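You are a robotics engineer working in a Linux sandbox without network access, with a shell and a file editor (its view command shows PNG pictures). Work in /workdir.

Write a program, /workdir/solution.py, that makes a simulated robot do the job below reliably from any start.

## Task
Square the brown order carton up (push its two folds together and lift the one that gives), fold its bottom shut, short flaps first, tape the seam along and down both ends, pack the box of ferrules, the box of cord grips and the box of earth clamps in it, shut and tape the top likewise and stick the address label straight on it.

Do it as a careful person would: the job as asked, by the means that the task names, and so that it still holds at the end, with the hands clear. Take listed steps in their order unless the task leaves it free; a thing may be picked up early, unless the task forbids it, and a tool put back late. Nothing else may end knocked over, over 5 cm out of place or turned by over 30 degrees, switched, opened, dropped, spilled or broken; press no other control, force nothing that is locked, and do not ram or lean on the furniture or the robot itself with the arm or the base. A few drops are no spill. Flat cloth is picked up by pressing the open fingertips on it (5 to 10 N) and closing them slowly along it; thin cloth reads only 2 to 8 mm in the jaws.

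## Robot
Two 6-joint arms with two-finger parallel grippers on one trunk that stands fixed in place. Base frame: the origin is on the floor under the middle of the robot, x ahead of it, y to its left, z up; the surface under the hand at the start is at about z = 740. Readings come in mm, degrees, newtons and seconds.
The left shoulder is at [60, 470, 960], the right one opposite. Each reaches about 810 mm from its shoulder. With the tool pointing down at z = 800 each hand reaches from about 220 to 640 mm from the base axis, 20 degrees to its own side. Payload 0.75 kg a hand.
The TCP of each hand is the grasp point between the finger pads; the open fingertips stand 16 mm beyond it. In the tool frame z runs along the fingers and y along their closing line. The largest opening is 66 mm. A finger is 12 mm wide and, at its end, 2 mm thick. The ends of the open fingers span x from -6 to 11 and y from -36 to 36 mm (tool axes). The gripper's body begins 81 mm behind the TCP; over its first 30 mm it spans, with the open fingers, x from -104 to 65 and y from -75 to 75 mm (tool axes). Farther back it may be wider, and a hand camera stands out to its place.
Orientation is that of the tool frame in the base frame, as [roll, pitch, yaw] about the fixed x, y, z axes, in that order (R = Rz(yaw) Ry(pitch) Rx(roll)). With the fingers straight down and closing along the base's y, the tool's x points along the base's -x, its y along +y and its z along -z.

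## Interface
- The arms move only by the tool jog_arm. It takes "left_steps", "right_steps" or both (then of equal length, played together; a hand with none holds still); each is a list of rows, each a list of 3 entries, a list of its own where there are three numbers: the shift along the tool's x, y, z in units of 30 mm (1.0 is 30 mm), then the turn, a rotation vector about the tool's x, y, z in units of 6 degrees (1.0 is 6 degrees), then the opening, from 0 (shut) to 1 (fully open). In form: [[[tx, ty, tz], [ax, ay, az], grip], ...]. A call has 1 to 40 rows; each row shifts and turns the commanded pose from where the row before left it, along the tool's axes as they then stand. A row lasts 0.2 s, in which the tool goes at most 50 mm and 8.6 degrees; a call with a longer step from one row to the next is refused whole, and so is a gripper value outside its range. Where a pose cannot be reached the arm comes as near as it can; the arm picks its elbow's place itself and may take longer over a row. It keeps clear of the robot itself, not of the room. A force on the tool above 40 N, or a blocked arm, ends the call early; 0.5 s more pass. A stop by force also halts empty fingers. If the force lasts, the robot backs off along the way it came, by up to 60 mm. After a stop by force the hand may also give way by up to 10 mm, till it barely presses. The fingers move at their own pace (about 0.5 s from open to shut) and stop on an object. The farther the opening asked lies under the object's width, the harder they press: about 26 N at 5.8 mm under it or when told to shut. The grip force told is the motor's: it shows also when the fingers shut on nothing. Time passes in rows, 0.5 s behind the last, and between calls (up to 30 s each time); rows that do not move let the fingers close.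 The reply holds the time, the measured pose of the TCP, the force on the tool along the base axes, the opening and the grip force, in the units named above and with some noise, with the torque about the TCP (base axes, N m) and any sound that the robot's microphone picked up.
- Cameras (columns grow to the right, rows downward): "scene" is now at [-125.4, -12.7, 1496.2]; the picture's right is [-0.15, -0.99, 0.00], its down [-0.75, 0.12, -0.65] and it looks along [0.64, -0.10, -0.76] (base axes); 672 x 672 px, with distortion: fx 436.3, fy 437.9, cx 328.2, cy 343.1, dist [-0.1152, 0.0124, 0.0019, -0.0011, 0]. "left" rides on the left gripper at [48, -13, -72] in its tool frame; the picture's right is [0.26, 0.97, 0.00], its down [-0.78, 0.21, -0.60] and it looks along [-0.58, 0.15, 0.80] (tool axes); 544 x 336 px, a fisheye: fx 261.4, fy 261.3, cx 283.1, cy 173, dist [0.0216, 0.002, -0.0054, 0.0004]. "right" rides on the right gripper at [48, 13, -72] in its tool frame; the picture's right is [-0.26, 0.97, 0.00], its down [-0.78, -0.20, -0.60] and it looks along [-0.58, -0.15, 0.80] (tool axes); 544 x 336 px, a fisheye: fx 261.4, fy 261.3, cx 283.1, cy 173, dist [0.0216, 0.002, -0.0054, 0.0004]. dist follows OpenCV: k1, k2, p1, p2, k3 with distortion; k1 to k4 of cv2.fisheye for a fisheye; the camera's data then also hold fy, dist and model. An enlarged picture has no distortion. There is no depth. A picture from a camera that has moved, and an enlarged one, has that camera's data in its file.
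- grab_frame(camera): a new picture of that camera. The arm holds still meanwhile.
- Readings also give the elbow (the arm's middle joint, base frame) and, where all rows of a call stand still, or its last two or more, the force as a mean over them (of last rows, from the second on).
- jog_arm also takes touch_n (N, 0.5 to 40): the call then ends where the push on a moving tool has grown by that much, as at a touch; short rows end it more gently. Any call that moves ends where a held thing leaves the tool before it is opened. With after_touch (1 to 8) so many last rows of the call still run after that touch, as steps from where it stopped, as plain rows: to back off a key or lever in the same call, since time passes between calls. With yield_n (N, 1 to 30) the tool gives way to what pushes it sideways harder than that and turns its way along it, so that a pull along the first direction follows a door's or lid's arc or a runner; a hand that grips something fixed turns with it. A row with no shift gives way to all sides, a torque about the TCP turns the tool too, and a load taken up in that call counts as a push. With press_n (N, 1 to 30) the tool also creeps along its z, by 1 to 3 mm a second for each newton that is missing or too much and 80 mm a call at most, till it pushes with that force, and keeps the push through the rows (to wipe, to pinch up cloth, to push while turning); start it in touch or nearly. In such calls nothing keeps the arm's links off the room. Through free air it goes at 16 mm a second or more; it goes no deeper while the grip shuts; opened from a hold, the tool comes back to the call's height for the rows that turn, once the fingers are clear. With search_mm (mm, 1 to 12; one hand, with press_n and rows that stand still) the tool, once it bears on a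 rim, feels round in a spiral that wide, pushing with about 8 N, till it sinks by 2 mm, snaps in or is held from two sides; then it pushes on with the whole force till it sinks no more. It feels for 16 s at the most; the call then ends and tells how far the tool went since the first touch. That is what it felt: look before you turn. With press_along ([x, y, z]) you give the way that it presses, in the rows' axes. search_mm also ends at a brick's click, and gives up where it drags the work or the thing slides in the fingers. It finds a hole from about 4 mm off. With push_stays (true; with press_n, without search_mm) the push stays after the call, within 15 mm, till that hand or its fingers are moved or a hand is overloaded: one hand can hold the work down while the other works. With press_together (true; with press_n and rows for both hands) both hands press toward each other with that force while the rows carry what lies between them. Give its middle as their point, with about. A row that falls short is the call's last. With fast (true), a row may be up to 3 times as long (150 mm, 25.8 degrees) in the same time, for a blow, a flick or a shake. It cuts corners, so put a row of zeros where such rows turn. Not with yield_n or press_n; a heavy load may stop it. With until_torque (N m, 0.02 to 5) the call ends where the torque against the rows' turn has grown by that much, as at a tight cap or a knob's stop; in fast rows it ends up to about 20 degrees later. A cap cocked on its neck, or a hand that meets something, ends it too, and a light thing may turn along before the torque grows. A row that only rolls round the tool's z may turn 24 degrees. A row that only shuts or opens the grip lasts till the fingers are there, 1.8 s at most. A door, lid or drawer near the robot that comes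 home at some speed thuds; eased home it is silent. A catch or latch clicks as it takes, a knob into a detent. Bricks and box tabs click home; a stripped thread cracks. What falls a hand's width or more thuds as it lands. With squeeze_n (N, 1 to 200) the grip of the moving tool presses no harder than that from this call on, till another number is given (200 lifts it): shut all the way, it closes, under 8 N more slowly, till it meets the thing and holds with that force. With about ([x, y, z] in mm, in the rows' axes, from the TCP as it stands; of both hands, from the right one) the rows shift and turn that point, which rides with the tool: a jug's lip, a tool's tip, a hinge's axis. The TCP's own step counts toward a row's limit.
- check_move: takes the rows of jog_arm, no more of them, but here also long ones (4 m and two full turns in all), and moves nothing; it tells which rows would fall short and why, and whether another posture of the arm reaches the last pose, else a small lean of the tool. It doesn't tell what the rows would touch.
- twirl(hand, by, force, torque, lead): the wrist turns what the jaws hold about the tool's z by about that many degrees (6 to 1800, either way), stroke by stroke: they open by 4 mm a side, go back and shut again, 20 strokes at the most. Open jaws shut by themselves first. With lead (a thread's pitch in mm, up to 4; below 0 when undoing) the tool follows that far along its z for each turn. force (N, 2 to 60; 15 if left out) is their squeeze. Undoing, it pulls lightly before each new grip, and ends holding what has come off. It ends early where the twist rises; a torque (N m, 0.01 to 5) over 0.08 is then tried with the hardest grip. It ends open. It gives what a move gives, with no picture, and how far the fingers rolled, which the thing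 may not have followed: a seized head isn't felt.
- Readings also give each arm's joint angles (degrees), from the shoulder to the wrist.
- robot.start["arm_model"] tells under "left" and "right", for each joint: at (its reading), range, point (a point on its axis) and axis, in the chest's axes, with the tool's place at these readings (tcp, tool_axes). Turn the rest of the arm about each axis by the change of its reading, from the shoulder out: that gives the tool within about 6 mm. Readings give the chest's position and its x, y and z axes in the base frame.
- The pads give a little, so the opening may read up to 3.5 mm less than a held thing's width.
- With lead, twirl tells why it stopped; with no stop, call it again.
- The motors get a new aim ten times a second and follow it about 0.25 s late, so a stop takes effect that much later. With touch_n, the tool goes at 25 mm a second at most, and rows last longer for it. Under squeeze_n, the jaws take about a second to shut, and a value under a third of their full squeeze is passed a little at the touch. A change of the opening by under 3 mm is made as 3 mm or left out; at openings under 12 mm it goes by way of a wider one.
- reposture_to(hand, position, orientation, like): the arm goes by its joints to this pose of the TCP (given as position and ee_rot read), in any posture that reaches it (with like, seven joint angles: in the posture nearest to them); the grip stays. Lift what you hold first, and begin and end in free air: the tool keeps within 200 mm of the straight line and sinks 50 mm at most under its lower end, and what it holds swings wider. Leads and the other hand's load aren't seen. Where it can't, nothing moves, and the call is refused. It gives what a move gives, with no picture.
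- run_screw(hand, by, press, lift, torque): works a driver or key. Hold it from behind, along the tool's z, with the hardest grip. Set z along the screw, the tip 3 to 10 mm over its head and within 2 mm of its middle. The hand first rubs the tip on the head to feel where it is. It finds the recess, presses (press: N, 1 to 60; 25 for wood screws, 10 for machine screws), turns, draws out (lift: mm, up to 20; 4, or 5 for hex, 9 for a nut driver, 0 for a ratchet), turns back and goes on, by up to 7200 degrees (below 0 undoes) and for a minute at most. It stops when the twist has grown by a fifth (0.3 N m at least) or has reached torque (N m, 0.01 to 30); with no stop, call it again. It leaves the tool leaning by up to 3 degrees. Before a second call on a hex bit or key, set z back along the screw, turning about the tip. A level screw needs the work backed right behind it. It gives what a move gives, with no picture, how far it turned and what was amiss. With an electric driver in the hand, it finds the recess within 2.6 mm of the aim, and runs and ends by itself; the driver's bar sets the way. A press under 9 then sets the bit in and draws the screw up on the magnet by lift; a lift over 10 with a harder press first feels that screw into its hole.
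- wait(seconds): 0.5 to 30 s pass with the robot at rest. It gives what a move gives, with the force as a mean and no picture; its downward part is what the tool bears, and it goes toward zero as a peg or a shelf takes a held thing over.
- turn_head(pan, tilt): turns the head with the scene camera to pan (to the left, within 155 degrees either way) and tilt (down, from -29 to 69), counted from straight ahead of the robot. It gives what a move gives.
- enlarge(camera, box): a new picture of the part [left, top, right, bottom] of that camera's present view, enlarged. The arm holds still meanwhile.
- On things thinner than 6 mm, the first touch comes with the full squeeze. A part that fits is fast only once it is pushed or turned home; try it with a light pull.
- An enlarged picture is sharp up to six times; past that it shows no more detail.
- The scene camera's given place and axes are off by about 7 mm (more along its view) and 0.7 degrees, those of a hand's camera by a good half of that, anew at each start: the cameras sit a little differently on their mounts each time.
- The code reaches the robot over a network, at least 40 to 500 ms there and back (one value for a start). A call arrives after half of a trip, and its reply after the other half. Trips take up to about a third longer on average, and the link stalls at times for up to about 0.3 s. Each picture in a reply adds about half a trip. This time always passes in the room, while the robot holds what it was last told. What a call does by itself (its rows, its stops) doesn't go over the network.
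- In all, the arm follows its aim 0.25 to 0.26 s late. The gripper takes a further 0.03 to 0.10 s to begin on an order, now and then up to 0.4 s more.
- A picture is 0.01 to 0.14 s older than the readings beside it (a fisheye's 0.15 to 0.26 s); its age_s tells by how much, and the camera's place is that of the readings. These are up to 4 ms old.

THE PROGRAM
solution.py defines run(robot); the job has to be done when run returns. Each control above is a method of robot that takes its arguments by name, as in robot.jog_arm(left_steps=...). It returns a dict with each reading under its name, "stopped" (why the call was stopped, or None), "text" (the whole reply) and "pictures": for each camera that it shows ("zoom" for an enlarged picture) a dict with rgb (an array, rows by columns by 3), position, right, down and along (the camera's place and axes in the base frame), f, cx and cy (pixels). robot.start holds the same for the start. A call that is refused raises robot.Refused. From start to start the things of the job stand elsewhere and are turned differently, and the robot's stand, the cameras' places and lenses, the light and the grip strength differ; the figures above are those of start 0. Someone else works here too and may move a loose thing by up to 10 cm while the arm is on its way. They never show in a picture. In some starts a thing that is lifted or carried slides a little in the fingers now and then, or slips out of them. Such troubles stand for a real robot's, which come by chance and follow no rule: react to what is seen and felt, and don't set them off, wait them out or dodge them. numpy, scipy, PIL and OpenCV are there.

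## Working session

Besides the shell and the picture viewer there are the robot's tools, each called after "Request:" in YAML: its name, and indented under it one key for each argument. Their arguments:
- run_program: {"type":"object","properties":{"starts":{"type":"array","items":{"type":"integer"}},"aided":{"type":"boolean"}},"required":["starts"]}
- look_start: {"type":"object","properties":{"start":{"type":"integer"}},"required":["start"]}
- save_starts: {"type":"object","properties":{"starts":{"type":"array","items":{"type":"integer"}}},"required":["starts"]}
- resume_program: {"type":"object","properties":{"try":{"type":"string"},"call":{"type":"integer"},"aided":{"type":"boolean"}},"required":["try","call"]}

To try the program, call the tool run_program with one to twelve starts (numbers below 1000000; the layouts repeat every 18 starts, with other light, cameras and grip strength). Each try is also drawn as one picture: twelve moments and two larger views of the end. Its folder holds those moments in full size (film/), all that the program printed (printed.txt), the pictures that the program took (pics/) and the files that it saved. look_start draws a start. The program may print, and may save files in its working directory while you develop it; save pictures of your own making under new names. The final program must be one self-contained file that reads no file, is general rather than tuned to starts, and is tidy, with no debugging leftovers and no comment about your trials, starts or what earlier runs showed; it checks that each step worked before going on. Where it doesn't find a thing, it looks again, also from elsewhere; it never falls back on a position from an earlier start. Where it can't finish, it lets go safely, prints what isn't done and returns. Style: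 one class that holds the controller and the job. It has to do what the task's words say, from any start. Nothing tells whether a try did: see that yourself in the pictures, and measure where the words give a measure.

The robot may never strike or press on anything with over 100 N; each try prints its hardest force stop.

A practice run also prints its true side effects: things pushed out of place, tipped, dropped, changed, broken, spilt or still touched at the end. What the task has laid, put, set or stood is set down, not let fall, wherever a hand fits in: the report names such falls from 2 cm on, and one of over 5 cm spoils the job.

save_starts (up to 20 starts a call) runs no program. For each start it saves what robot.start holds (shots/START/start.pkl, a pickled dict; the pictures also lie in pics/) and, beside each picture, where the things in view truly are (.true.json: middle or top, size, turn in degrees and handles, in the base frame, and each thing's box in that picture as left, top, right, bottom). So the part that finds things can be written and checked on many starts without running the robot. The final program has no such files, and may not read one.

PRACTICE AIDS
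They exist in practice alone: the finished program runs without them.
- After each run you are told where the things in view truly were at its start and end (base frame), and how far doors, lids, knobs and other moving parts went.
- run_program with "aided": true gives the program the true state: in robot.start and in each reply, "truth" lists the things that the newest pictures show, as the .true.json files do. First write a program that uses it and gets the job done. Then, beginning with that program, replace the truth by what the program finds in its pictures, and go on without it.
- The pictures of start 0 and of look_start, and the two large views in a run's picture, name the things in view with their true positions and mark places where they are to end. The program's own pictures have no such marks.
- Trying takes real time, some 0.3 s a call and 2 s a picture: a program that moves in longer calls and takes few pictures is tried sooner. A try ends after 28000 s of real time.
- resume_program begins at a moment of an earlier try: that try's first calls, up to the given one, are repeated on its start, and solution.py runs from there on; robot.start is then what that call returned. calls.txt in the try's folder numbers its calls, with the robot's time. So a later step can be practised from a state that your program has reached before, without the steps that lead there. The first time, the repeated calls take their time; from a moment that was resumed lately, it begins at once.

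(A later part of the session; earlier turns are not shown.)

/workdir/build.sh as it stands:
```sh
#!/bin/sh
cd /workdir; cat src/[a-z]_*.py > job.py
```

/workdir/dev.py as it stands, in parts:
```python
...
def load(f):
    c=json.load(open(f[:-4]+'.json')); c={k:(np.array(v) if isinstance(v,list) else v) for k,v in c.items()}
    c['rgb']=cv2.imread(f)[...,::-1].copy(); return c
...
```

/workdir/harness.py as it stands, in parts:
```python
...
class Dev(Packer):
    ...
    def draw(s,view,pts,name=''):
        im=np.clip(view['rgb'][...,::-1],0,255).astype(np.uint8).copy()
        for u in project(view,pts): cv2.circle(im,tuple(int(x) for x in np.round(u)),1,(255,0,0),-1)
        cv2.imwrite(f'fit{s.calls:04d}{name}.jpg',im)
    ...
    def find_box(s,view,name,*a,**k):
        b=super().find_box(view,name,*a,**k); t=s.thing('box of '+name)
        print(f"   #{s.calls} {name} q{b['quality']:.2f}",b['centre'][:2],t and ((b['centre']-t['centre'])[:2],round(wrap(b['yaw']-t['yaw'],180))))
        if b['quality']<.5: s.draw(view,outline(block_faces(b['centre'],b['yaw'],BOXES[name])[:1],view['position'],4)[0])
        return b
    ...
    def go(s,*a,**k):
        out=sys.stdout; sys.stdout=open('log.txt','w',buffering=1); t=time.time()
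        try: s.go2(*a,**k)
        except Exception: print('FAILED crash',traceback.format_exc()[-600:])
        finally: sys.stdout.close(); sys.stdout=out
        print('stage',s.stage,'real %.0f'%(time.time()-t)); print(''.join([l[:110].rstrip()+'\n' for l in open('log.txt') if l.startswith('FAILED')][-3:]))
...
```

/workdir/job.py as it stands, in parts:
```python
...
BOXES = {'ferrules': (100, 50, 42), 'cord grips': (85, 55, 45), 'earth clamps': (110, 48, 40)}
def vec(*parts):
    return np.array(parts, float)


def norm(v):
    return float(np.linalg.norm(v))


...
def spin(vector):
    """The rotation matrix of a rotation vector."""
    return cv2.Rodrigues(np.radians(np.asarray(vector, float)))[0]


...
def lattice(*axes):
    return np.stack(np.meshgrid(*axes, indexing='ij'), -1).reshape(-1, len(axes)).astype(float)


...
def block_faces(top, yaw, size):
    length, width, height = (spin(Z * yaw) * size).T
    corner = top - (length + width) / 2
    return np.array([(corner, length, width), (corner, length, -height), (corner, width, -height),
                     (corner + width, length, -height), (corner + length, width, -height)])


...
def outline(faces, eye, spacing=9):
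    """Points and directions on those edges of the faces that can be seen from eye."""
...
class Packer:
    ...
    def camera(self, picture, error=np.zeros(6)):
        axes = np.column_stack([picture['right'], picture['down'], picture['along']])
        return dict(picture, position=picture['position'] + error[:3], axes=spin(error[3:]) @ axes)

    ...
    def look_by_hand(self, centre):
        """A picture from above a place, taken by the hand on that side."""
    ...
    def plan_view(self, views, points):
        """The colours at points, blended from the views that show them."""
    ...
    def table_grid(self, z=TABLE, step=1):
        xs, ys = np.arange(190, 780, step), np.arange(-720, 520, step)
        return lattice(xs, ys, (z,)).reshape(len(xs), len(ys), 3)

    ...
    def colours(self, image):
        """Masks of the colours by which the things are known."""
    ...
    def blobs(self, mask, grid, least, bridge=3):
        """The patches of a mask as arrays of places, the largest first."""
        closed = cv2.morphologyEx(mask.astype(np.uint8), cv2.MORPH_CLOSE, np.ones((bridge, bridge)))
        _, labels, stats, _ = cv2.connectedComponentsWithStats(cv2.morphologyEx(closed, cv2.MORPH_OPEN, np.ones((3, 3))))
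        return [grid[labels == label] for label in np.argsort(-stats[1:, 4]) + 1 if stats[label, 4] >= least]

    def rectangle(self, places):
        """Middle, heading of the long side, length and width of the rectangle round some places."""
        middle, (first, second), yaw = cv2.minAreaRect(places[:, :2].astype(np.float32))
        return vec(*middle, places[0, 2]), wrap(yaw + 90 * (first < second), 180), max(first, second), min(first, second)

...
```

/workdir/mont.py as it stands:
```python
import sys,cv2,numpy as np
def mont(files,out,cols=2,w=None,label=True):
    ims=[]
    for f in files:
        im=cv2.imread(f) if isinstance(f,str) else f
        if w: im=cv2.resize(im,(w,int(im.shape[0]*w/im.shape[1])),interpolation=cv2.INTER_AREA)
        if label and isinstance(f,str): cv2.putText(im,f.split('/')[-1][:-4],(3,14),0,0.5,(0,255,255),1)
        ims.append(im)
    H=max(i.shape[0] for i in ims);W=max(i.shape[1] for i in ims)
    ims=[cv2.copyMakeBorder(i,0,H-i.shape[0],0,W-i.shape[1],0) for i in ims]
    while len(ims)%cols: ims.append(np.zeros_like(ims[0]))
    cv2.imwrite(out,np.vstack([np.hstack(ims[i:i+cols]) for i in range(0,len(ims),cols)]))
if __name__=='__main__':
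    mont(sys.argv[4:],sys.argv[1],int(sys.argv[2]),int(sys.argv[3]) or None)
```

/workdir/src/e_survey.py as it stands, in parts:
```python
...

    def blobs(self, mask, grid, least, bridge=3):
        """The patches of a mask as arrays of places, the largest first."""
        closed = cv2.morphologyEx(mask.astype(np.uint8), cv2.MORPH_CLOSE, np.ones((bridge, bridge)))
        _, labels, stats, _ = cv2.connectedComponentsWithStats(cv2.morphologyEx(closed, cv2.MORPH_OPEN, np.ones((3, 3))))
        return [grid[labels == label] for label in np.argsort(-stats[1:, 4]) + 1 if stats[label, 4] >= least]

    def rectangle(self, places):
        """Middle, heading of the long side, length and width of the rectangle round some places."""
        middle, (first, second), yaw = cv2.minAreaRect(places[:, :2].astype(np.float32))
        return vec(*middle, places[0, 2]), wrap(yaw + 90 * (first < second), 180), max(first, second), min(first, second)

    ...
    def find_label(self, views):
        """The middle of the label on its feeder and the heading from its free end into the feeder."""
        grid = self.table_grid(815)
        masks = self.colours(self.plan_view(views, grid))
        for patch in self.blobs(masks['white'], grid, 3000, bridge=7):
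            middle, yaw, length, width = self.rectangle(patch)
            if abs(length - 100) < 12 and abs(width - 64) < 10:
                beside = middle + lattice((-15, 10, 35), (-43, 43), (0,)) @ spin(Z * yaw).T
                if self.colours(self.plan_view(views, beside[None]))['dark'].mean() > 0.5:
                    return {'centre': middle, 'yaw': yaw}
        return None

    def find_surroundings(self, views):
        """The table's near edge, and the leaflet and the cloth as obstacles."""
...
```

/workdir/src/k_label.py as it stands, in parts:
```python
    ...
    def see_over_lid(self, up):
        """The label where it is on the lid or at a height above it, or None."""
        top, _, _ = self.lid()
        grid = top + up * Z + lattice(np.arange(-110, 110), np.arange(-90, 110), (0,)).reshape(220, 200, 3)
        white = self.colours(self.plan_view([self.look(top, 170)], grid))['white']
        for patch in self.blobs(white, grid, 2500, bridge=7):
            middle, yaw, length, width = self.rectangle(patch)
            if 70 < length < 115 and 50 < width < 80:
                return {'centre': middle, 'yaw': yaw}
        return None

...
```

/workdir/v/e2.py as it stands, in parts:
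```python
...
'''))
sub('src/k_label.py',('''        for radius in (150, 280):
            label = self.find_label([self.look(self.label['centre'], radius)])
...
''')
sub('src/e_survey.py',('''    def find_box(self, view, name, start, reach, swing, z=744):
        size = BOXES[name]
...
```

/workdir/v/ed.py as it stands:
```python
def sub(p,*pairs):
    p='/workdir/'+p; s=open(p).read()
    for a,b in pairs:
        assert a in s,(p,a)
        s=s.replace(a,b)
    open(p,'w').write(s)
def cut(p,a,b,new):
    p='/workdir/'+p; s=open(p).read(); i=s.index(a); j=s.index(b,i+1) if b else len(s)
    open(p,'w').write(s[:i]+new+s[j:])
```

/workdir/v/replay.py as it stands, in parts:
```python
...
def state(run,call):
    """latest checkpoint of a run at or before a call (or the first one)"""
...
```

```bash
cd /workdir && cut -c1-150 runs/103_start13/log.txt runs/103_start15/log.txt | grep -v "cal True"; python3 mont.py v/m.png 2 544 runs/103_start1[35]/fit*hand.jpg
```

```text
   #10 tube [ 373.3 -303.1] yaw -20.7 ang 2 [0 0 0 0] q0.28 f0 | err [7.3 3.3] 0.3 z742 tilt 0 th 2.0 
   #11 tube [ 371.8 -307.9] yaw -20.4 ang 2 [0 0 0 0] q0.27 f0 | err [ 5.8 -1.6] 0.6 z742 tilt 0 th 2.0 
   #62 ferrules q0.92 [284.  -23.5] (array([-1. , -1.5]), 0)
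   #63 cord grips q0.93 [375.5 -25.5] (array([-1.5, -2.5]), -1)
   #64 earth clamps q0.89 [467.5 -27. ] (array([-1.5, -3. ]), 0)
   #65 tube [ 362.9 -309.4] yaw -21.4 ang 2 [0 0 0 0] q0.39 f0 | err [-3.  -3.1] -0.4 z742 tilt 0 th 2.0 
   gun [ 343.2 -597.7] 11 tray [375.5 -25.5] -1 label [443.6 160.7] -5 near/far 220.0 584.0 True
   byhand gun (array([-2.2,  4.6]), 1.4772902325800494)
   byhand label (array([-12.3, -13.6]), -0.9771270751953125)
== finding the things done: call 74 t=168
   #10 tube [ 502.7 -227.9] yaw -12.1 ang 2 [0 0 0 0] q0.44 f0 | err [-4.8 -5.4] -0.1 z742 tilt 0 th 2.0 
   #11 tube [ 501.4 -228.7] yaw -12.3 ang 2 [0 0 0 0] q0.42 f0 | err [-6.1 -6.3] -0.3 z742 tilt 0 th 2.0 
   #62 ferrules q0.74 [361.2  33. ] (array([-2.8, -2. ]), -1)
   #63 cord grips q0.83 [365.2 125. ] (array([-1.8, -2. ]), -1)
   #64 earth clamps q0.81 [369.7 217. ] (array([-1.3, -1. ]), -1)
   #65 tube [ 501.8 -224.9] yaw -12.6 ang 2 [0 0 0 0] q0.43 f0 | err [-5.7 -2.4] -0.6 z742 tilt 0 th 2.0 
   gun [ 439.8 -511.7] 7 tray [365.2 125.5] 87 label [554.1 246.2] -12 near/far 246.0 676.0 True
   byhand gun (array([-2.2, -9.2]), 1.8163549680918187)
   byhand label None
== finding the things done: call 74 t=167
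```

View /workdir/v/m.png

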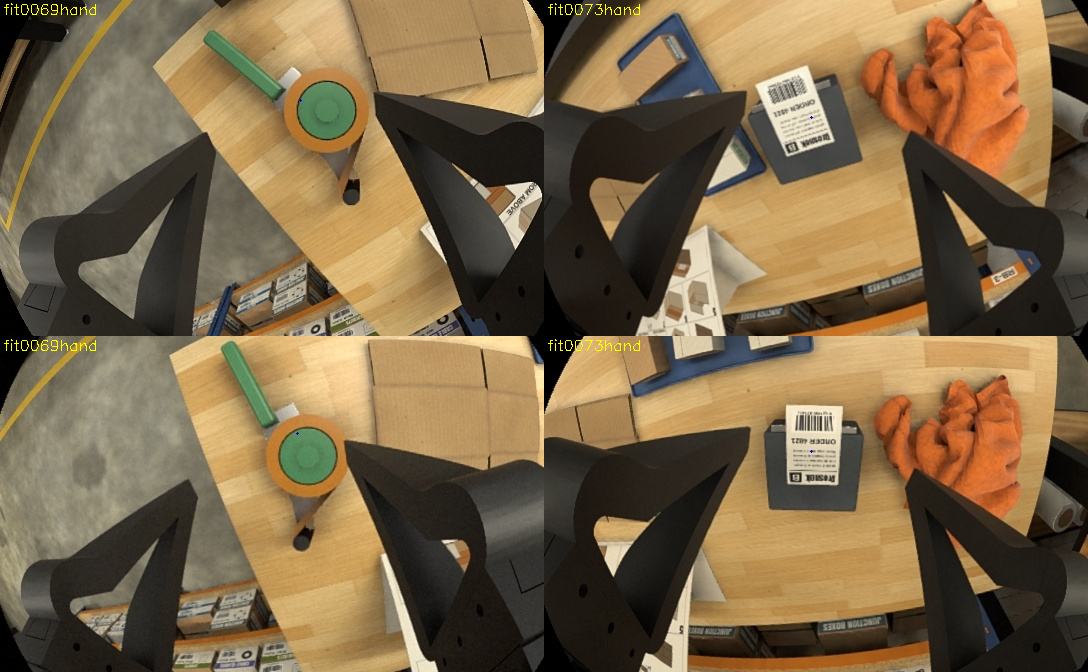

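```bash
cd /workdir && grep "cal True" runs/103_start13/log.txt | cut -c1-100; cat > v/t2.py <<'E'
import sys; sys.path.insert(0,'/workdir/v')
from replay import *
np.set_printoptions(precision=1,suppress=True)
ims=[]
for run in sys.argv[1:]:
    p=state(run,0); V=pickle.load(open(f'/workdir/runs/{run}/views.pkl','rb'))
    for cal in (0,1):
        views=[dict(v,rgb=np.float32(v['rgb'])) for v in V]
        if cal: views=[dict(v,**{k:p.camera(p.overview,p.scene_error)[k] for k in ('position','axes')}) for v in views]
        grid=p.table_grid(815); im=p.plan_view(views,grid); masks=p.colours(im)
        for patch in p.blobs(masks['white'],grid,3000,bridge=7):
            middle,yaw,l,w=p.rectangle(patch)
            if norm(middle-p.label['centre'])<60:
                beside = middle + lattice((-15, 10, 35), (-43, 43), (0,)) @ spin(Z * yaw).T
                print(run,cal,middle,round(yaw),round(l),round(w),p.colours(p.plan_view(views, beside[None]))['dark'].mean())
        i,j=int(p.label['centre'][0]-190),int(p.label['centre'][1]+720)
        if cal: ims.append(np.vstack([np.clip(im,0,255)[i-90:i+90,j-90:j+90,::-1],255*np.dstack([masks['white'][i-90:i+90,j-90:j+90]]*3)]))
cv2.imwrite('/workdir/v/m.png',cv2.resize(np.hstack(ims),None,fx=1.5,fy=1.5))
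E
python3 v/t2.py 103_start13 103_start15 097_start31 097_start22
```

```text
   cal True [ 6.9 -4.3 -7.7  0.3  0.5 -1. ] [-0.4  0.   0.5  2.  -1.5 -2.2] [ 0.  -0.1  0.6 -0.9 -0.
103_start13 0 [443.6 160.7 815. ] -5 104 72 1.0
103_start13 1 [438.  149.3 815. ] -6 102 77 1.0
103_start15 0 [550.1 244.  815. ] -11 101 66 1.0
103_start15 1 [554.1 246.2 815. ] -12 101 67 1.0
097_start31 0 [430.5 143.4 815. ] -6 101 67 1.0
097_start31 1 [438.2 145.3 815. ] -6 101 67 1.0
097_start22 0 [615.1 156.3 815. ] 4 103 65 1.0
097_start22 1 [608.3 163.3 815. ] 4 101 65 1.0[ WARN:0@4.837] global loadsave.cpp:1063 imwrite_ Unsupported depth image for selected encoder is fallbacked to CV_8U.
```

View /workdir/v/m.png

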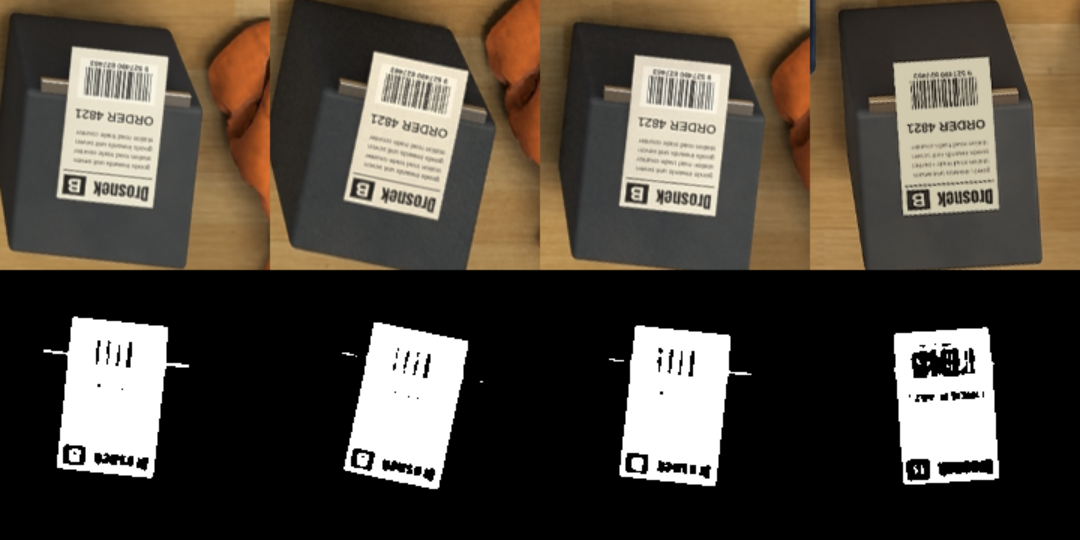

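```bash
cd /workdir && cat > v/e3.py <<'E'
import sys; sys.path.insert(0,'/workdir/v')
from ed import *
cut('src/e_survey.py',"    def blobs(","    def rectangle(",'''    def blobs(self, mask, grid, least, bridge=3, thin=3):
        """The patches of a mask as arrays of places, the largest first, with holes filled and thin parts cut off."""
        solid = cv2.morphologyEx(mask.astype(np.uint8), cv2.MORPH_CLOSE, np.ones((bridge, bridge)))
        cv2.drawContours(solid, cv2.findContours(solid, cv2.RETR_EXTERNAL, cv2.CHAIN_APPROX_SIMPLE)[0], -1, 1, cv2.FILLED)
        _, labels, stats, _ = cv2.connectedComponentsWithStats(cv2.morphologyEx(solid, cv2.MORPH_OPEN, np.ones((thin, thin))))
        return [grid[labels == label] for label in np.argsort(-stats[1:, 4]) + 1 if stats[label, 4] >= least]

''')
sub('src/e_survey.py',("grid, 3000, bridge=7)","grid, 3000, bridge=7, thin=7)"))
sub('src/k_label.py',("grid, 2500, bridge=7)","grid, 2500, bridge=7, thin=7)"))
E
python3 v/e3.py; ./build.sh; cat > v/t3.py <<'E'
import sys; sys.path.insert(0,'/workdir/v')
from replay import *
np.set_printoptions(precision=1,suppress=True)
for run in sys.argv[1:]:
    run=run[5:]
    try: p=state(run,0)
    except Exception: continue
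    V=pickle.load(open(f'/workdir/runs/{run}/views.pkl','rb'))
    views=[dict(v,rgb=np.float32(v['rgb']),**{k:p.camera(p.overview,p.scene_error)[k] for k in ('position','axes')}) for v in V]
    o=[]
    for k,f in (('gun',p.find_gun),('tray',p.find_tray),('label',p.find_label)):
        r=f(views); c=getattr(p,k); o.append(r and ((r['centre']-c['centre'])[:2],round(r['yaw']-c['yaw'],1)))
    grid=p.table_grid(815)
    w=[p.rectangle(q)[2:] for q in p.blobs(p.colours(p.plan_view(views,grid))['white'],grid,3000,7,7) if norm(q.mean(0)-p.label['centre'])<40]
    far=p.far; p.find_surroundings(views)
    print(run,*o,np.round(w),p.far-far)
E
python3 v/t3.py runs/103_start* runs/097_start* runs/094_start* | cut -c1-170
```

```text
103_start13 (array([0., 0.]), -0.0) (array([0., 0.]), 0.0) (array([ -6. , -15.8]), -1.0) [[102.  66.]] 0.0
103_start15 (array([0., 0.]), 0.0) (array([-0.,  0.]), -0.0) (array([-0.,  0.]), 0.0) [[101.  67.]] 0.0
097_start18 (array([-0., -0.]), 0.0) (array([ 0., -0.]), 0.0) (array([-0. , -0.3]), -0.1) [[102.  66.]] 0.0
097_start19 (array([-0.,  0.]), -0.0) (array([0., 0.]), 0.0) (array([0., 0.]), 0.0) [[102.  66.]] 0.0
097_start21 (array([-0.,  0.]), -0.0) (array([-0.1,  0.1]), 0.0) (array([0., 0.]), 0.0) [[101.  64.]] 0.0
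097_start22 (array([-0.,  0.]), 0.0) (array([0., 0.]), 0.0) (array([-0. ,  0.3]), 0.0) [[101.  65.]] 0.0
097_start23 (array([-0.,  0.]), -0.0) (array([-0.1, -0. ]), -0.0) (array([-0. ,  0.4]), -0.0) [[101.  64.]] 0.0
097_start24 (array([-0.,  0.]), -0.0) (array([0., 0.]), -0.0) (array([-0. , -0.3]), 0.0) [[102.  66.]] 0.0
097_start28 (array([0., 0.]), 0.0) (array([-0.,  0.]), -0.0) (array([-0.1, -0.3]), -0.0) [[102.  65.]] 0.0
097_start29 (array([-0.,  0.]), -0.0) (array([0., 0.]), 0.0) (array([0., 0.]), 0.0) [[102.  66.]] 0.0
097_start30 (array([0., 0.]), -0.0) (array([-0., -0.]), 0.0) (array([-0.,  0.]), 0.0) [[102.  65.]] 0.0
097_start31 (array([0., 0.]), -0.0) (array([-0.,  0.]), 0.0) (array([-0. , -0.4]), 0.0) [[101.  66.]] 0.0
097_start33 (array([ 0., -0.]), 0.0) (array([-0., -0.]), 0.0) (array([0. , 0.3]), 0.1) [[101.  65.]] 0.0
097_start8 (array([ 0., -0.]), 0.1) (array([-0.,  0.]), 0.0) (array([0., 0.]), 0.0) [[101.  65.]] 0.0
094_start18 (array([ 0., -0.]), 0.0) (array([-0., -0.]), 0.0) (array([-0. , -0.1]), 0.1) [[102.  65.]] 0.0
094_start19 (array([-0.,  0.]), -0.0) (array([0., 0.]), 0.0) (array([0., 0.]), 0.0) [[102.  66.]] 0.0
094_start23 (array([-0.,  0.]), -0.0) (array([-0.,  0.]), 0.0) (array([-0.2,  0. ]), 1.2) [[101.  64.]] 0.0
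094_start24 (array([-0.,  0.]), -0.0) (array([0., 0.]), 0.0) (array([0., 0.]), 0.0) [[102.  65.]] 0.0
094_start26 (array([-0. ,  0.1]), -0.1) (array([0., 0.]), 0.0) (array([ 0., -4.]), 0.0) [[101.  65.]] 2.0
094_start28 (array([-0.,  0.]), -0.0) (array([-0.,  0.]), 0.0) (array([-0. , -0.1]), -0.2) [[102.  66.]] 0.0
094_start29 (array([-0.,  0.]), -0.0) (array([ 0., -0.]), 0.0) (array([-0.1, -0.3]), 0.0) [[102.  65.]] 0.0
094_start30 (array([-0., -0.]), -0.0) (array([-0.,  0.]), 0.0) (array([-0.,  0.]), 0.1) [[102.  65.]] 0.0
094_start31 (array([ 0., -0.]), 0.0) (array([-0., -0.]), 0.0) (array([-0.,  0.]), 0.0) [[101.  66.]] 0.0
094_start33 (array([ 0., -0.]), 0.0) (array([0., 0.]), 0.0) (array([-0. , -0.1]), 0.0) [[101.  65.]] 2.0
```

```bash
cd /workdir && cat > solution.py <<'E'
import sys; sys.path.insert(0,'/workdir')
from harness import *
class D(Dev):
    def put_in(s,h,name):
        super().put_in(h,name)
        try:
            c=s.carton['centre']; v=s.look_by_hand(c); b=s.find_box(v,name,vec(*c[:2],0),130,88); s.draw(v,outline(block_faces(b['centre'],b['yaw'],BOXES[name])[:1],v['position'],4)[0],'hand'); print('   byhand box',(b['centre']-c)[:2])
        except Exception as e: print('   byhand',repr(e))
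def run(robot):
    d=D(robot); d.verbose=('put_in',); d.go(tries=3)
E
python3 -c "import solution; print('ok')"
```

```text
ok
```

Request:
run_program:
  starts: [20,25,27,32,34,35,40,42,44,46,49,51]
  aided: true

```text
start 20: the program ran to its end; ended at 1489 s after 691 calls; force stops 0; side effects: none; picture: runs/104_start20/film.png
truly, at the start (base frame, mm): brown order carton middle [461.0, -91.0, 742.0], turned -91.0 degrees; box of ferrules middle [350.0, 125.0, 765.0], turned -87.0 degrees; brown order carton inside top [411.0, -90.0, 813.0], turned -91.0 degrees; box of cord grips middle [442.0, 125.0, 766.0], turned -94.0 degrees; box of earth clamps middle [534.0, 126.0, 764.0], turned -88.0 degrees; address label middle [511.0, 277.0, 815.0], turned -90.0 degrees; brown order carton front bottom flap middle [370.0, -89.0, 742.0], turned to 0.0 degrees (shut 90.0, open 0.0); brown order carton left bottom flap middle [374.0, -59.0, 748.0], turned to 0.0 degrees (shut 90.0, open 0.0); brown order carton back bottom flap middle [366.0, -228.0, 751.0], turned to 0.0 degrees (shut 90.0, open 0.0); order tray middle [442.0, 125.0, 745.0], turned -90.0 degrees; brown order carton left wall middle [462.0, -61.0, 748.0], turned to 2.0 degrees (shut 90.0, open 0.0); brown order carton back wall middle [458.0, -231.0, 751.0], turned to 178.0 degrees (shut 90.0, open 0.0); label feeder middle [544.0, 277.0, 777.0], turned -90.0 degrees; brown order carton left top flap middle [549.0, -63.0, 748.0], turned to 0.0 degrees (shut 90.0, open 0.0); brown order carton front top flap middle [552.0, -93.0, 742.0], turned to 0.0 degrees (shut 90.0, open 0.0); brown order carton back top flap middle [549.0, -233.0, 751.0], turned to 0.0 degrees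 (shut 90.0, open 0.0)
truly, at the end (base frame, mm): brown order carton middle [352.0, -76.0, 797.0], turned -7.0 degrees; box of ferrules middle [417.0, -148.0, 768.0], turned 83.0 degrees; box of cord grips middle [361.0, -134.0, 768.0], turned 85.0 degrees; box of earth clamps middle [299.0, -140.0, 767.0], turned 86.0 degrees; address label middle [354.0, -115.0, 855.0], turned -100.0 degrees; brown order carton back top flap middle [345.0, -184.0, 853.0], turned to 89.4 degrees (shut 90.0, open 0.0); green tape gun middle [475.0, -472.0, 769.0], turned 14.0 degrees; brown order carton back wall middle [341.0, -219.0, 797.0], turned to 92.6 degrees (shut 90.0, open 0.0); brown order carton right top flap middle [412.0, -157.0, 849.0], turned to 90.0 degrees (shut 90.0, open 0.0); brown order carton left top flap middle [281.0, -138.0, 849.0], turned to 90.0 degrees (shut 90.0, open 0.0); brown order carton front top flap middle [348.0, -112.0, 853.0], turned to 90.3 degrees (shut 90.0, open 0.0); label feeder middle [544.0, 277.0, 777.0], turned -89.0 degrees; brown order carton left wall middle [245.0, -136.0, 797.0], turned to 87.4 degrees (shut 90.0, open 0.0); brown order carton back bottom flap middle [345.0, -184.0, 742.0], turned to 90.0 degrees (shut 90.0, open 0.0); brown order carton right wall middle [448.0, -160.0, 797.0], turned to 87.4 degrees (shut 90.0, open 0.0); orange work t-shirt middle [623.0, 519.0, 780.0], its own corners (two of the hem, then the upper outer ends) [[501.0, 522.0, 742.0], [632.0, 531.0, 742.0], [525.0, 406.0, 749.0], [537.0, 584.0, 741.0]], the middle of its top edge [738.0, 493.0, 745.0], 14% lying open
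truly, parts that move: brown order carton front bottom flap turns from 90 (shut) to 0 (open) degrees: 0 at the start, 0 to 90.4 on the way, 90 at the end; brown order carton left bottom flap turns from 90 (shut) to 0 (open) degrees: 0 at the start, 0 to 172 on the way, 89.7 at the end; brown order carton back bottom flap turns from 90 (shut) to 0 (open) degrees: 0 at the start, -8.9 to 90.7 on the way, 90 at the end; brown order carton left wall turns from 90 (shut) to 0 (open) degrees: 2 at the start, 2 to 135 on the way, 87.4 at the end; brown order carton back wall turns from 90 (shut) to 0 (open) degrees: 178 at the start, 45 to 178 on the way, 92.6 at the end; brown order carton left top flap turns from 90 (shut) to 0 (open) degrees: 0 at the start, -1.7 to 150.2 on the way, 90 at the end; brown order carton front top flap turns from 90 (shut) to 0 (open) degrees: 0 at the start, 0 to 90.5 on the way, 90.3 at the end; brown order carton back top flap turns from 90 (shut) to 0 (open) degrees: 0 at the start, -1.5 to 90.4 on the way, 89.4 at the end
stage 16 real 2339

start 25: the program ran to its end; ended at 1602 s after 664 calls; force stops 0; side effects: none; picture: runs/104_start25/film.png
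truly, at the start (base frame, mm): brown order carton middle [448.0, -142.0, 742.0], turned -95.0 degrees; box of ferrules middle [299.0, 65.0, 765.0], turned -87.0 degrees; brown order carton inside top [399.0, -138.0, 813.0], turned -95.0 degrees; box of cord grips middle [391.0, 65.0, 766.0], turned -94.0 degrees; box of earth clamps middle [483.0, 65.0, 764.0], turned -88.0 degrees; address label middle [477.0, 228.0, 815.0], turned -87.0 degrees; order tray middle [391.0, 65.0, 745.0], turned -90.0 degrees; brown order carton left bottom flap middle [364.0, -104.0, 748.0], turned to 0.0 degrees (shut 90.0, open 0.0); label feeder middle [510.0, 229.0, 777.0], turned -87.0 degrees; brown order carton back bottom flap middle [346.0, -274.0, 751.0], turned to 0.0 degrees (shut 90.0, open 0.0); brown order carton front bottom flap middle [357.0, -134.0, 742.0], turned to 0.0 degrees (shut 90.0, open 0.0); brown order carton left wall middle [451.0, -112.0, 748.0], turned to 2.0 degrees (shut 90.0, open 0.0); brown order carton back wall middle [437.0, -281.0, 751.0], turned to 178.0 degrees (shut 90.0, open 0.0); brown order carton back top flap middle [528.0, -289.0, 751.0], turned to 0.0 degrees (shut 90.0, open 0.0); brown order carton left top flap middle [538.0, -119.0, 748.0], turned to 0.0 degrees (shut 90.0, open 0.0); brown order carton front top flap middle [539.0, -149.0, 742.0], turned to 0.0 degrees (shut 90.0, open 0.0)
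truly, at the end (base frame, mm): brown order carton middle [365.0, -83.0, 797.0], turned -6.0 degrees; box of ferrules middle [432.0, -175.0, 768.0], turned 87.0 degrees; brown order carton inside top [357.0, -154.0, 748.0], turned -6.0 degrees; box of cord grips middle [373.0, -173.0, 768.0], turned 87.0 degrees; box of earth clamps middle [312.0, -160.0, 767.0], turned -93.0 degrees; address label middle [362.0, -121.0, 855.0], turned -99.0 degrees; green tape gun middle [425.0, -533.0, 769.0], turned -1.0 degrees; brown order carton back top flap middle [359.0, -191.0, 853.0], turned to 89.3 degrees (shut 90.0, open 0.0); brown order carton back wall middle [355.0, -226.0, 797.0], turned to 92.7 degrees (shut 90.0, open 0.0); brown order carton left top flap middle [295.0, -146.0, 849.0], turned to 90.0 degrees (shut 90.0, open 0.0); brown order carton right top flap middle [426.0, -163.0, 849.0], turned to 90.0 degrees (shut 90.0, open 0.0); orange work t-shirt middle [573.0, 469.0, 780.0], its own corners (two of the hem, then the upper outer ends) [[451.0, 472.0, 742.0], [582.0, 481.0, 742.0], [475.0, 356.0, 749.0], [488.0, 533.0, 741.0]], the middle of its top edge [688.0, 443.0, 745.0], 14% lying open; brown order carton front top flap middle [361.0, -118.0, 853.0], turned to 90.3 degrees (shut 90.0, open 0.0); brown order carton left wall middle [259.0, -143.0, 797.0], turned to 87.3 degrees (shut 90.0, open 0.0); brown order carton back bottom flap middle [359.0, -191.0, 742.0], turned to 90.0 degrees (shut 90.0, open 0.0); label feeder middle [510.0, 229.0, 777.0], turned -87.0 degrees
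truly, parts that move: brown order carton left bottom flap turns from 90 (shut) to 0 (open) degrees: 0 at the start, 0 to 160 on the way, 89.7 at the end; brown order carton back bottom flap turns from 90 (shut) to 0 (open) degrees: 0 at the start, -11.3 to 90.8 on the way, 90 at the end; brown order carton front bottom flap turns from 90 (shut) to 0 (open) degrees: 0 at the start, 0 to 90.5 on the way, 90 at the end; brown order carton left wall turns from 90 (shut) to 0 (open) degrees: 2 at the start, 2 to 135.1 on the way, 87.3 at the end; brown order carton back wall turns from 90 (shut) to 0 (open) degrees: 178 at the start, 45 to 178 on the way, 92.7 at the end; brown order carton back top flap turns from 90 (shut) to 0 (open) degrees: 0 at the start, 0 to 90.4 on the way, 89.3 at the end; brown order carton left top flap turns from 90 (shut) to 0 (open) degrees: 0 at the start, -0.5 to 150.3 on the way, 90 at the end; brown order carton front top flap turns from 90 (shut) to 0 (open) degrees: 0 at the start, -7.6 to 90.5 on the way, 90.3 at the end
stage 16 real 2400

start 27: the program ran to its end; ended at 1475 s after 689 calls; force stops 0; side effects: none; picture: runs/104_start27/film.png
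truly, at the start (base frame, mm): brown order carton middle [414.0, -98.0, 742.0], turned -88.0 degrees; box of ferrules middle [299.0, 115.0, 765.0], turned -87.0 degrees; brown order carton inside top [365.0, -99.0, 813.0], turned -88.0 degrees; box of cord grips middle [391.0, 115.0, 766.0], turned -94.0 degrees; box of earth clamps middle [483.0, 115.0, 764.0], turned -88.0 degrees; address label middle [495.0, 262.0, 815.0], turned -91.0 degrees; order tray middle [391.0, 115.0, 745.0], turned -90.0 degrees; brown order carton left bottom flap middle [326.0, -70.0, 748.0], turned to 0.0 degrees (shut 90.0, open 0.0); brown order carton front bottom flap middle [323.0, -100.0, 742.0], turned to 0.0 degrees (shut 90.0, open 0.0); brown order carton back bottom flap middle [327.0, -240.0, 751.0], turned to 0.0 degrees (shut 90.0, open 0.0); brown order carton left wall middle [413.0, -67.0, 748.0], turned to 2.0 degrees (shut 90.0, open 0.0); label feeder middle [528.0, 262.0, 777.0], turned -91.0 degrees; brown order carton back wall middle [419.0, -237.0, 751.0], turned to 178.0 degrees (shut 90.0, open 0.0); brown order carton left top flap middle [501.0, -65.0, 748.0], turned to 0.0 degrees (shut 90.0, open 0.0); brown order carton front top flap middle [506.0, -95.0, 742.0], turned to 0.0 degrees (shut 90.0, open 0.0); brown order carton back top flap middle [510.0, -235.0, 751.0], turned to 0.0 degrees (shut 90.0, open 0.0)
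truly, at the end (base frame, mm): brown order carton middle [358.0, -78.0, 797.0], turned -7.0 degrees; box of ferrules middle [424.0, -147.0, 768.0], turned 82.0 degrees; box of cord grips middle [368.0, -134.0, 768.0], turned 83.0 degrees; box of earth clamps middle [306.0, -138.0, 767.0], turned 84.0 degrees; address label middle [353.0, -116.0, 855.0], turned -100.0 degrees; green tape gun middle [477.0, -471.0, 769.0], turned 14.0 degrees; brown order carton back top flap middle [347.0, -185.0, 853.0], turned to 89.9 degrees (shut 90.0, open 0.0); brown order carton back wall middle [342.0, -220.0, 797.0], turned to 90.9 degrees (shut 90.0, open 0.0); brown order carton left top flap middle [284.0, -140.0, 847.0], turned to 93.4 degrees (shut 90.0, open 0.0); brown order carton right top flap middle [416.0, -158.0, 848.0], turned to 92.3 degrees (shut 90.0, open 0.0); orange work t-shirt middle [573.0, 519.0, 780.0], its own corners (two of the hem, then the upper outer ends) [[451.0, 522.0, 742.0], [582.0, 531.0, 742.0], [475.0, 406.0, 749.0], [488.0, 583.0, 741.0]], the middle of its top edge [688.0, 493.0, 745.0], 14% lying open; brown order carton front top flap middle [354.0, -113.0, 853.0], turned to 90.5 degrees (shut 90.0, open 0.0); label feeder middle [528.0, 262.0, 777.0], turned -91.0 degrees; brown order carton left wall middle [249.0, -137.0, 797.0], turned to 89.1 degrees (shut 90.0, open 0.0); brown order carton back bottom flap middle [347.0, -185.0, 742.0], turned to 90.0 degrees (shut 90.0, open 0.0); brown order carton right wall middle [451.0, -162.0, 797.0], turned to 89.1 degrees (shut 90.0, open 0.0)
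truly, parts that move: brown order carton left bottom flap turns from 90 (shut) to 0 (open) degrees: 0 at the start, 0 to 164 on the way, 89.7 at the end; brown order carton front bottom flap turns from 90 (shut) to 0 (open) degrees: 0 at the start, 0 to 90.9 on the way, 90 at the end; brown order carton back bottom flap turns from 90 (shut) to 0 (open) degrees: 0 at the start, -9.4 to 91.4 on the way, 90 at the end; brown order carton left wall turns from 90 (shut) to 0 (open) degrees: 2 at the start, 2 to 135 on the way, 89.1 at the end; brown order carton back wall turns from 90 (shut) to 0 (open) degrees: 178 at the start, 45 to 178 on the way, 90.9 at the end; brown order carton left top flap turns from 90 (shut) to 0 (open) degrees: 0 at the start, -0.7 to 150.1 on the way, 93.4 at the end; brown order carton front top flap turns from 90 (shut) to 0 (open) degrees: 0 at the start, -0.6 to 91.1 on the way, 90.5 at the end; brown order carton back top flap turns from 90 (shut) to 0 (open) degrees: 0 at the start, -3.9 to 90.8 on the way, 89.9 at the end
stage 16 real 2309
FAILED #95 a hand was stopped [('square', 1082), ('push_folds', 1065), ('move', 412)]

start 32: the program ran to its end; ended at 1576 s after 671 calls; force stops 0; side effects: none; picture: runs/104_start32/film.png
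truly, at the start (base frame, mm): brown order carton middle [411.0, -51.0, 742.0], turned -80.0 degrees; box of ferrules middle [302.0, 181.0, 765.0], turned -90.0 degrees; brown order carton inside top [362.0, -60.0, 813.0], turned -80.0 degrees; box of cord grips middle [394.0, 177.0, 766.0], turned -97.0 degrees; box of earth clamps middle [485.0, 172.0, 764.0], turned -91.0 degrees; address label middle [466.0, 345.0, 815.0], turned -100.0 degrees; label feeder middle [499.0, 339.0, 777.0], turned -100.0 degrees; order tray middle [394.0, 177.0, 745.0], turned -93.0 degrees; brown order carton left bottom flap middle [319.0, -37.0, 748.0], turned to 0.0 degrees (shut 90.0, open 0.0); brown order carton front bottom flap middle [321.0, -67.0, 742.0], turned to 0.0 degrees (shut 90.0, open 0.0); brown order carton left wall middle [405.0, -21.0, 748.0], turned to 2.0 degrees (shut 90.0, open 0.0); brown order carton back bottom flap middle [346.0, -205.0, 751.0], turned to 0.0 degrees (shut 90.0, open 0.0); brown order carton left top flap middle [491.0, -5.0, 748.0], turned to 0.0 degrees (shut 90.0, open 0.0); brown order carton back wall middle [436.0, -188.0, 751.0], turned to 178.0 degrees (shut 90.0, open 0.0); brown order carton front top flap middle [500.0, -34.0, 742.0], turned to 0.0 degrees (shut 90.0, open 0.0); orange work t-shirt middle [572.0, 569.0, 780.0], its own corners (two of the hem, then the upper outer ends) [[451.0, 572.0, 742.0], [582.0, 581.0, 742.0], [475.0, 456.0, 749.0], [487.0, 633.0, 741.0]], the middle of its top edge [688.0, 543.0, 745.0], 14% lying open
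truly, at the end (base frame, mm): brown order carton middle [355.0, -75.0, 797.0], turned -9.0 degrees; box of ferrules middle [420.0, -147.0, 768.0], turned -98.0 degrees; box of cord grips middle [362.0, -131.0, 768.0], turned 83.0 degrees; box of earth clamps middle [299.0, -134.0, 767.0], turned 84.0 degrees; address label middle [349.0, -113.0, 855.0], turned -101.0 degrees; green tape gun middle [457.0, -410.0, 769.0], turned 0.0 degrees; brown order carton back top flap middle [342.0, -182.0, 853.0], turned to 89.7 degrees (shut 90.0, open 0.0); brown order carton back wall middle [337.0, -218.0, 797.0], turned to 91.3 degrees (shut 90.0, open 0.0); label feeder middle [499.0, 339.0, 777.0], turned -100.0 degrees; brown order carton right top flap middle [411.0, -157.0, 848.0], turned to 91.1 degrees (shut 90.0, open 0.0); brown order carton left top flap middle [280.0, -136.0, 848.0], turned to 92.0 degrees (shut 90.0, open 0.0); orange work t-shirt middle [572.0, 569.0, 780.0], its own corners (two of the hem, then the upper outer ends) [[451.0, 572.0, 742.0], [582.0, 581.0, 742.0], [475.0, 456.0, 749.0], [487.0, 633.0, 741.0]], the middle of its top edge [688.0, 543.0, 745.0], 14% lying open; brown order carton front top flap middle [350.0, -111.0, 853.0], turned to 90.4 degrees (shut 90.0, open 0.0); brown order carton right wall middle [446.0, -162.0, 797.0], turned to 88.7 degrees (shut 90.0, open 0.0); brown order carton back bottom flap middle [342.0, -182.0, 742.0], turned to 90.0 degrees (shut 90.0, open 0.0); brown order carton left wall middle [245.0, -131.0, 797.0], turned to 88.7 degrees (shut 90.0, open 0.0)
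truly, parts that move: brown order carton left bottom flap turns from 90 (shut) to 0 (open) degrees: 0 at the start, 0 to 163.5 on the way, 89.7 at the end; brown order carton front bottom flap turns from 90 (shut) to 0 (open) degrees: 0 at the start, 0 to 90.8 on the way, 90 at the end; brown order carton left wall turns from 90 (shut) to 0 (open) degrees: 2 at the start, 2 to 135 on the way, 88.7 at the end; brown order carton back bottom flap turns from 90 (shut) to 0 (open) degrees: 0 at the start, -11.2 to 91.4 on the way, 90 at the end; brown order carton left top flap turns from 90 (shut) to 0 (open) degrees: 0 at the start, -1.7 to 150.4 on the way, 92 at the end; brown order carton back wall turns from 90 (shut) to 0 (open) degrees: 178 at the start, 45 to 178 on the way, 91.3 at the end; brown order carton front top flap turns from 90 (shut) to 0 (open) degrees: 0 at the start, -0.5 to 90.9 on the way, 90.4 at the end; brown order carton right bottom flap turns from 90 (shut) to 0 (open) degrees: -0 at the start, -0 to 162.6 on the way, 89.7 at the end
stage 16 real 2407

start 34: the program ran to its end; ended at 1553 s after 738 calls; force stops 0; side effects: none; picture: runs/104_start34/film.png
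truly, at the start (base frame, mm): brown order carton middle [395.0, -191.0, 742.0], turned -98.0 degrees; box of ferrules middle [299.0, 15.0, 765.0], turned -87.0 degrees; brown order carton inside top [345.0, -185.0, 813.0], turned -98.0 degrees; box of cord grips middle [391.0, 15.0, 766.0], turned -94.0 degrees; box of earth clamps middle [483.0, 15.0, 764.0], turned -88.0 degrees; address label middle [464.0, 170.0, 815.0], turned -75.0 degrees; brown order carton back wall middle [375.0, -330.0, 751.0], turned to 178.0 degrees (shut 90.0, open 0.0); order tray middle [391.0, 15.0, 745.0], turned -90.0 degrees; brown order carton back bottom flap middle [285.0, -317.0, 751.0], turned to 0.0 degrees (shut 90.0, open 0.0); label feeder middle [496.0, 178.0, 777.0], turned -75.0 degrees; brown order carton back top flap middle [466.0, -342.0, 751.0], turned to 0.0 degrees (shut 90.0, open 0.0); brown order carton left wall middle [399.0, -162.0, 748.0], turned to 2.0 degrees (shut 90.0, open 0.0); brown order carton front bottom flap middle [304.0, -179.0, 742.0], turned to 0.0 degrees (shut 90.0, open 0.0); brown order carton left bottom flap middle [312.0, -150.0, 748.0], turned to 0.0 degrees (shut 90.0, open 0.0); brown order carton front top flap middle [485.0, -204.0, 742.0], turned to 0.0 degrees (shut 90.0, open 0.0); brown order carton left top flap middle [485.0, -174.0, 748.0], turned to 0.0 degrees (shut 90.0, open 0.0)
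truly, at the end (base frame, mm): brown order carton middle [376.0, -95.0, 797.0], turned -10.0 degrees; box of ferrules middle [437.0, -195.0, 768.0], turned 83.0 degrees; brown order carton inside top [364.0, -165.0, 748.0], turned -10.0 degrees; box of cord grips middle [379.0, -191.0, 768.0], turned 83.0 degrees; box of earth clamps middle [312.0, -169.0, 767.0], turned 82.0 degrees; address label middle [375.0, -132.0, 855.0], turned -102.0 degrees; green tape gun middle [425.0, -508.0, 769.0], turned 10.0 degrees; brown order carton back top flap middle [364.0, -202.0, 853.0], turned to 89.4 degrees (shut 90.0, open 0.0); brown order carton back wall middle [358.0, -237.0, 797.0], turned to 92.7 degrees (shut 90.0, open 0.0); brown order carton right top flap middle [432.0, -179.0, 849.0], turned to 90.0 degrees (shut 90.0, open 0.0); brown order carton left top flap middle [302.0, -153.0, 849.0], turned to 90.0 degrees (shut 90.0, open 0.0); orange work t-shirt middle [573.0, 419.0, 780.0], its own corners (two of the hem, then the upper outer ends) [[451.0, 422.0, 742.0], [582.0, 431.0, 742.0], [475.0, 306.0, 749.0], [487.0, 483.0, 741.0]], the middle of its top edge [688.0, 393.0, 745.0], 14% lying open; brown order carton front top flap middle [370.0, -130.0, 853.0], turned to 90.3 degrees (shut 90.0, open 0.0); brown order carton left wall middle [266.0, -148.0, 797.0], turned to 87.3 degrees (shut 90.0, open 0.0); brown order carton right wall middle [467.0, -183.0, 797.0], turned to 87.3 degrees (shut 90.0, open 0.0); brown order carton back bottom flap middle [364.0, -202.0, 742.0], turned to 90.0 degrees (shut 90.0, open 0.0)
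truly, parts that move: brown order carton back wall turns from 90 (shut) to 0 (open) degrees: 178 at the start, 45 to 178 on the way, 92.7 at the end; brown order carton back bottom flap turns from 90 (shut) to 0 (open) degrees: 0 at the start, -10.9 to 90.8 on the way, 90 at the end; brown order carton back top flap turns from 90 (shut) to 0 (open) degrees: 0 at the start, 0 to 90.3 on the way, 89.4 at the end; brown order carton left wall turns from 90 (shut) to 0 (open) degrees: 2 at the start, 2 to 135.1 on the way, 87.3 at the end; brown order carton front bottom flap turns from 90 (shut) to 0 (open) degrees: 0 at the start, 0 to 90.4 on the way, 90 at the end; brown order carton left bottom flap turns from 90 (shut) to 0 (open) degrees: 0 at the start, 0 to 160.7 on the way, 89.7 at the end; brown order carton front top flap turns from 90 (shut) to 0 (open) degrees: 0 at the start, -9.8 to 90.4 on the way, 90.3 at the end; brown order carton left top flap turns from 90 (shut) to 0 (open) degrees: 0 at the start, -3 to 150.4 on the way, 90 at the end
stage 16 real 2406

start 35: the program ran to its end; ended at 1453 s after 672 calls; force stops 0; side effects: none; picture: runs/104_start35/film.png
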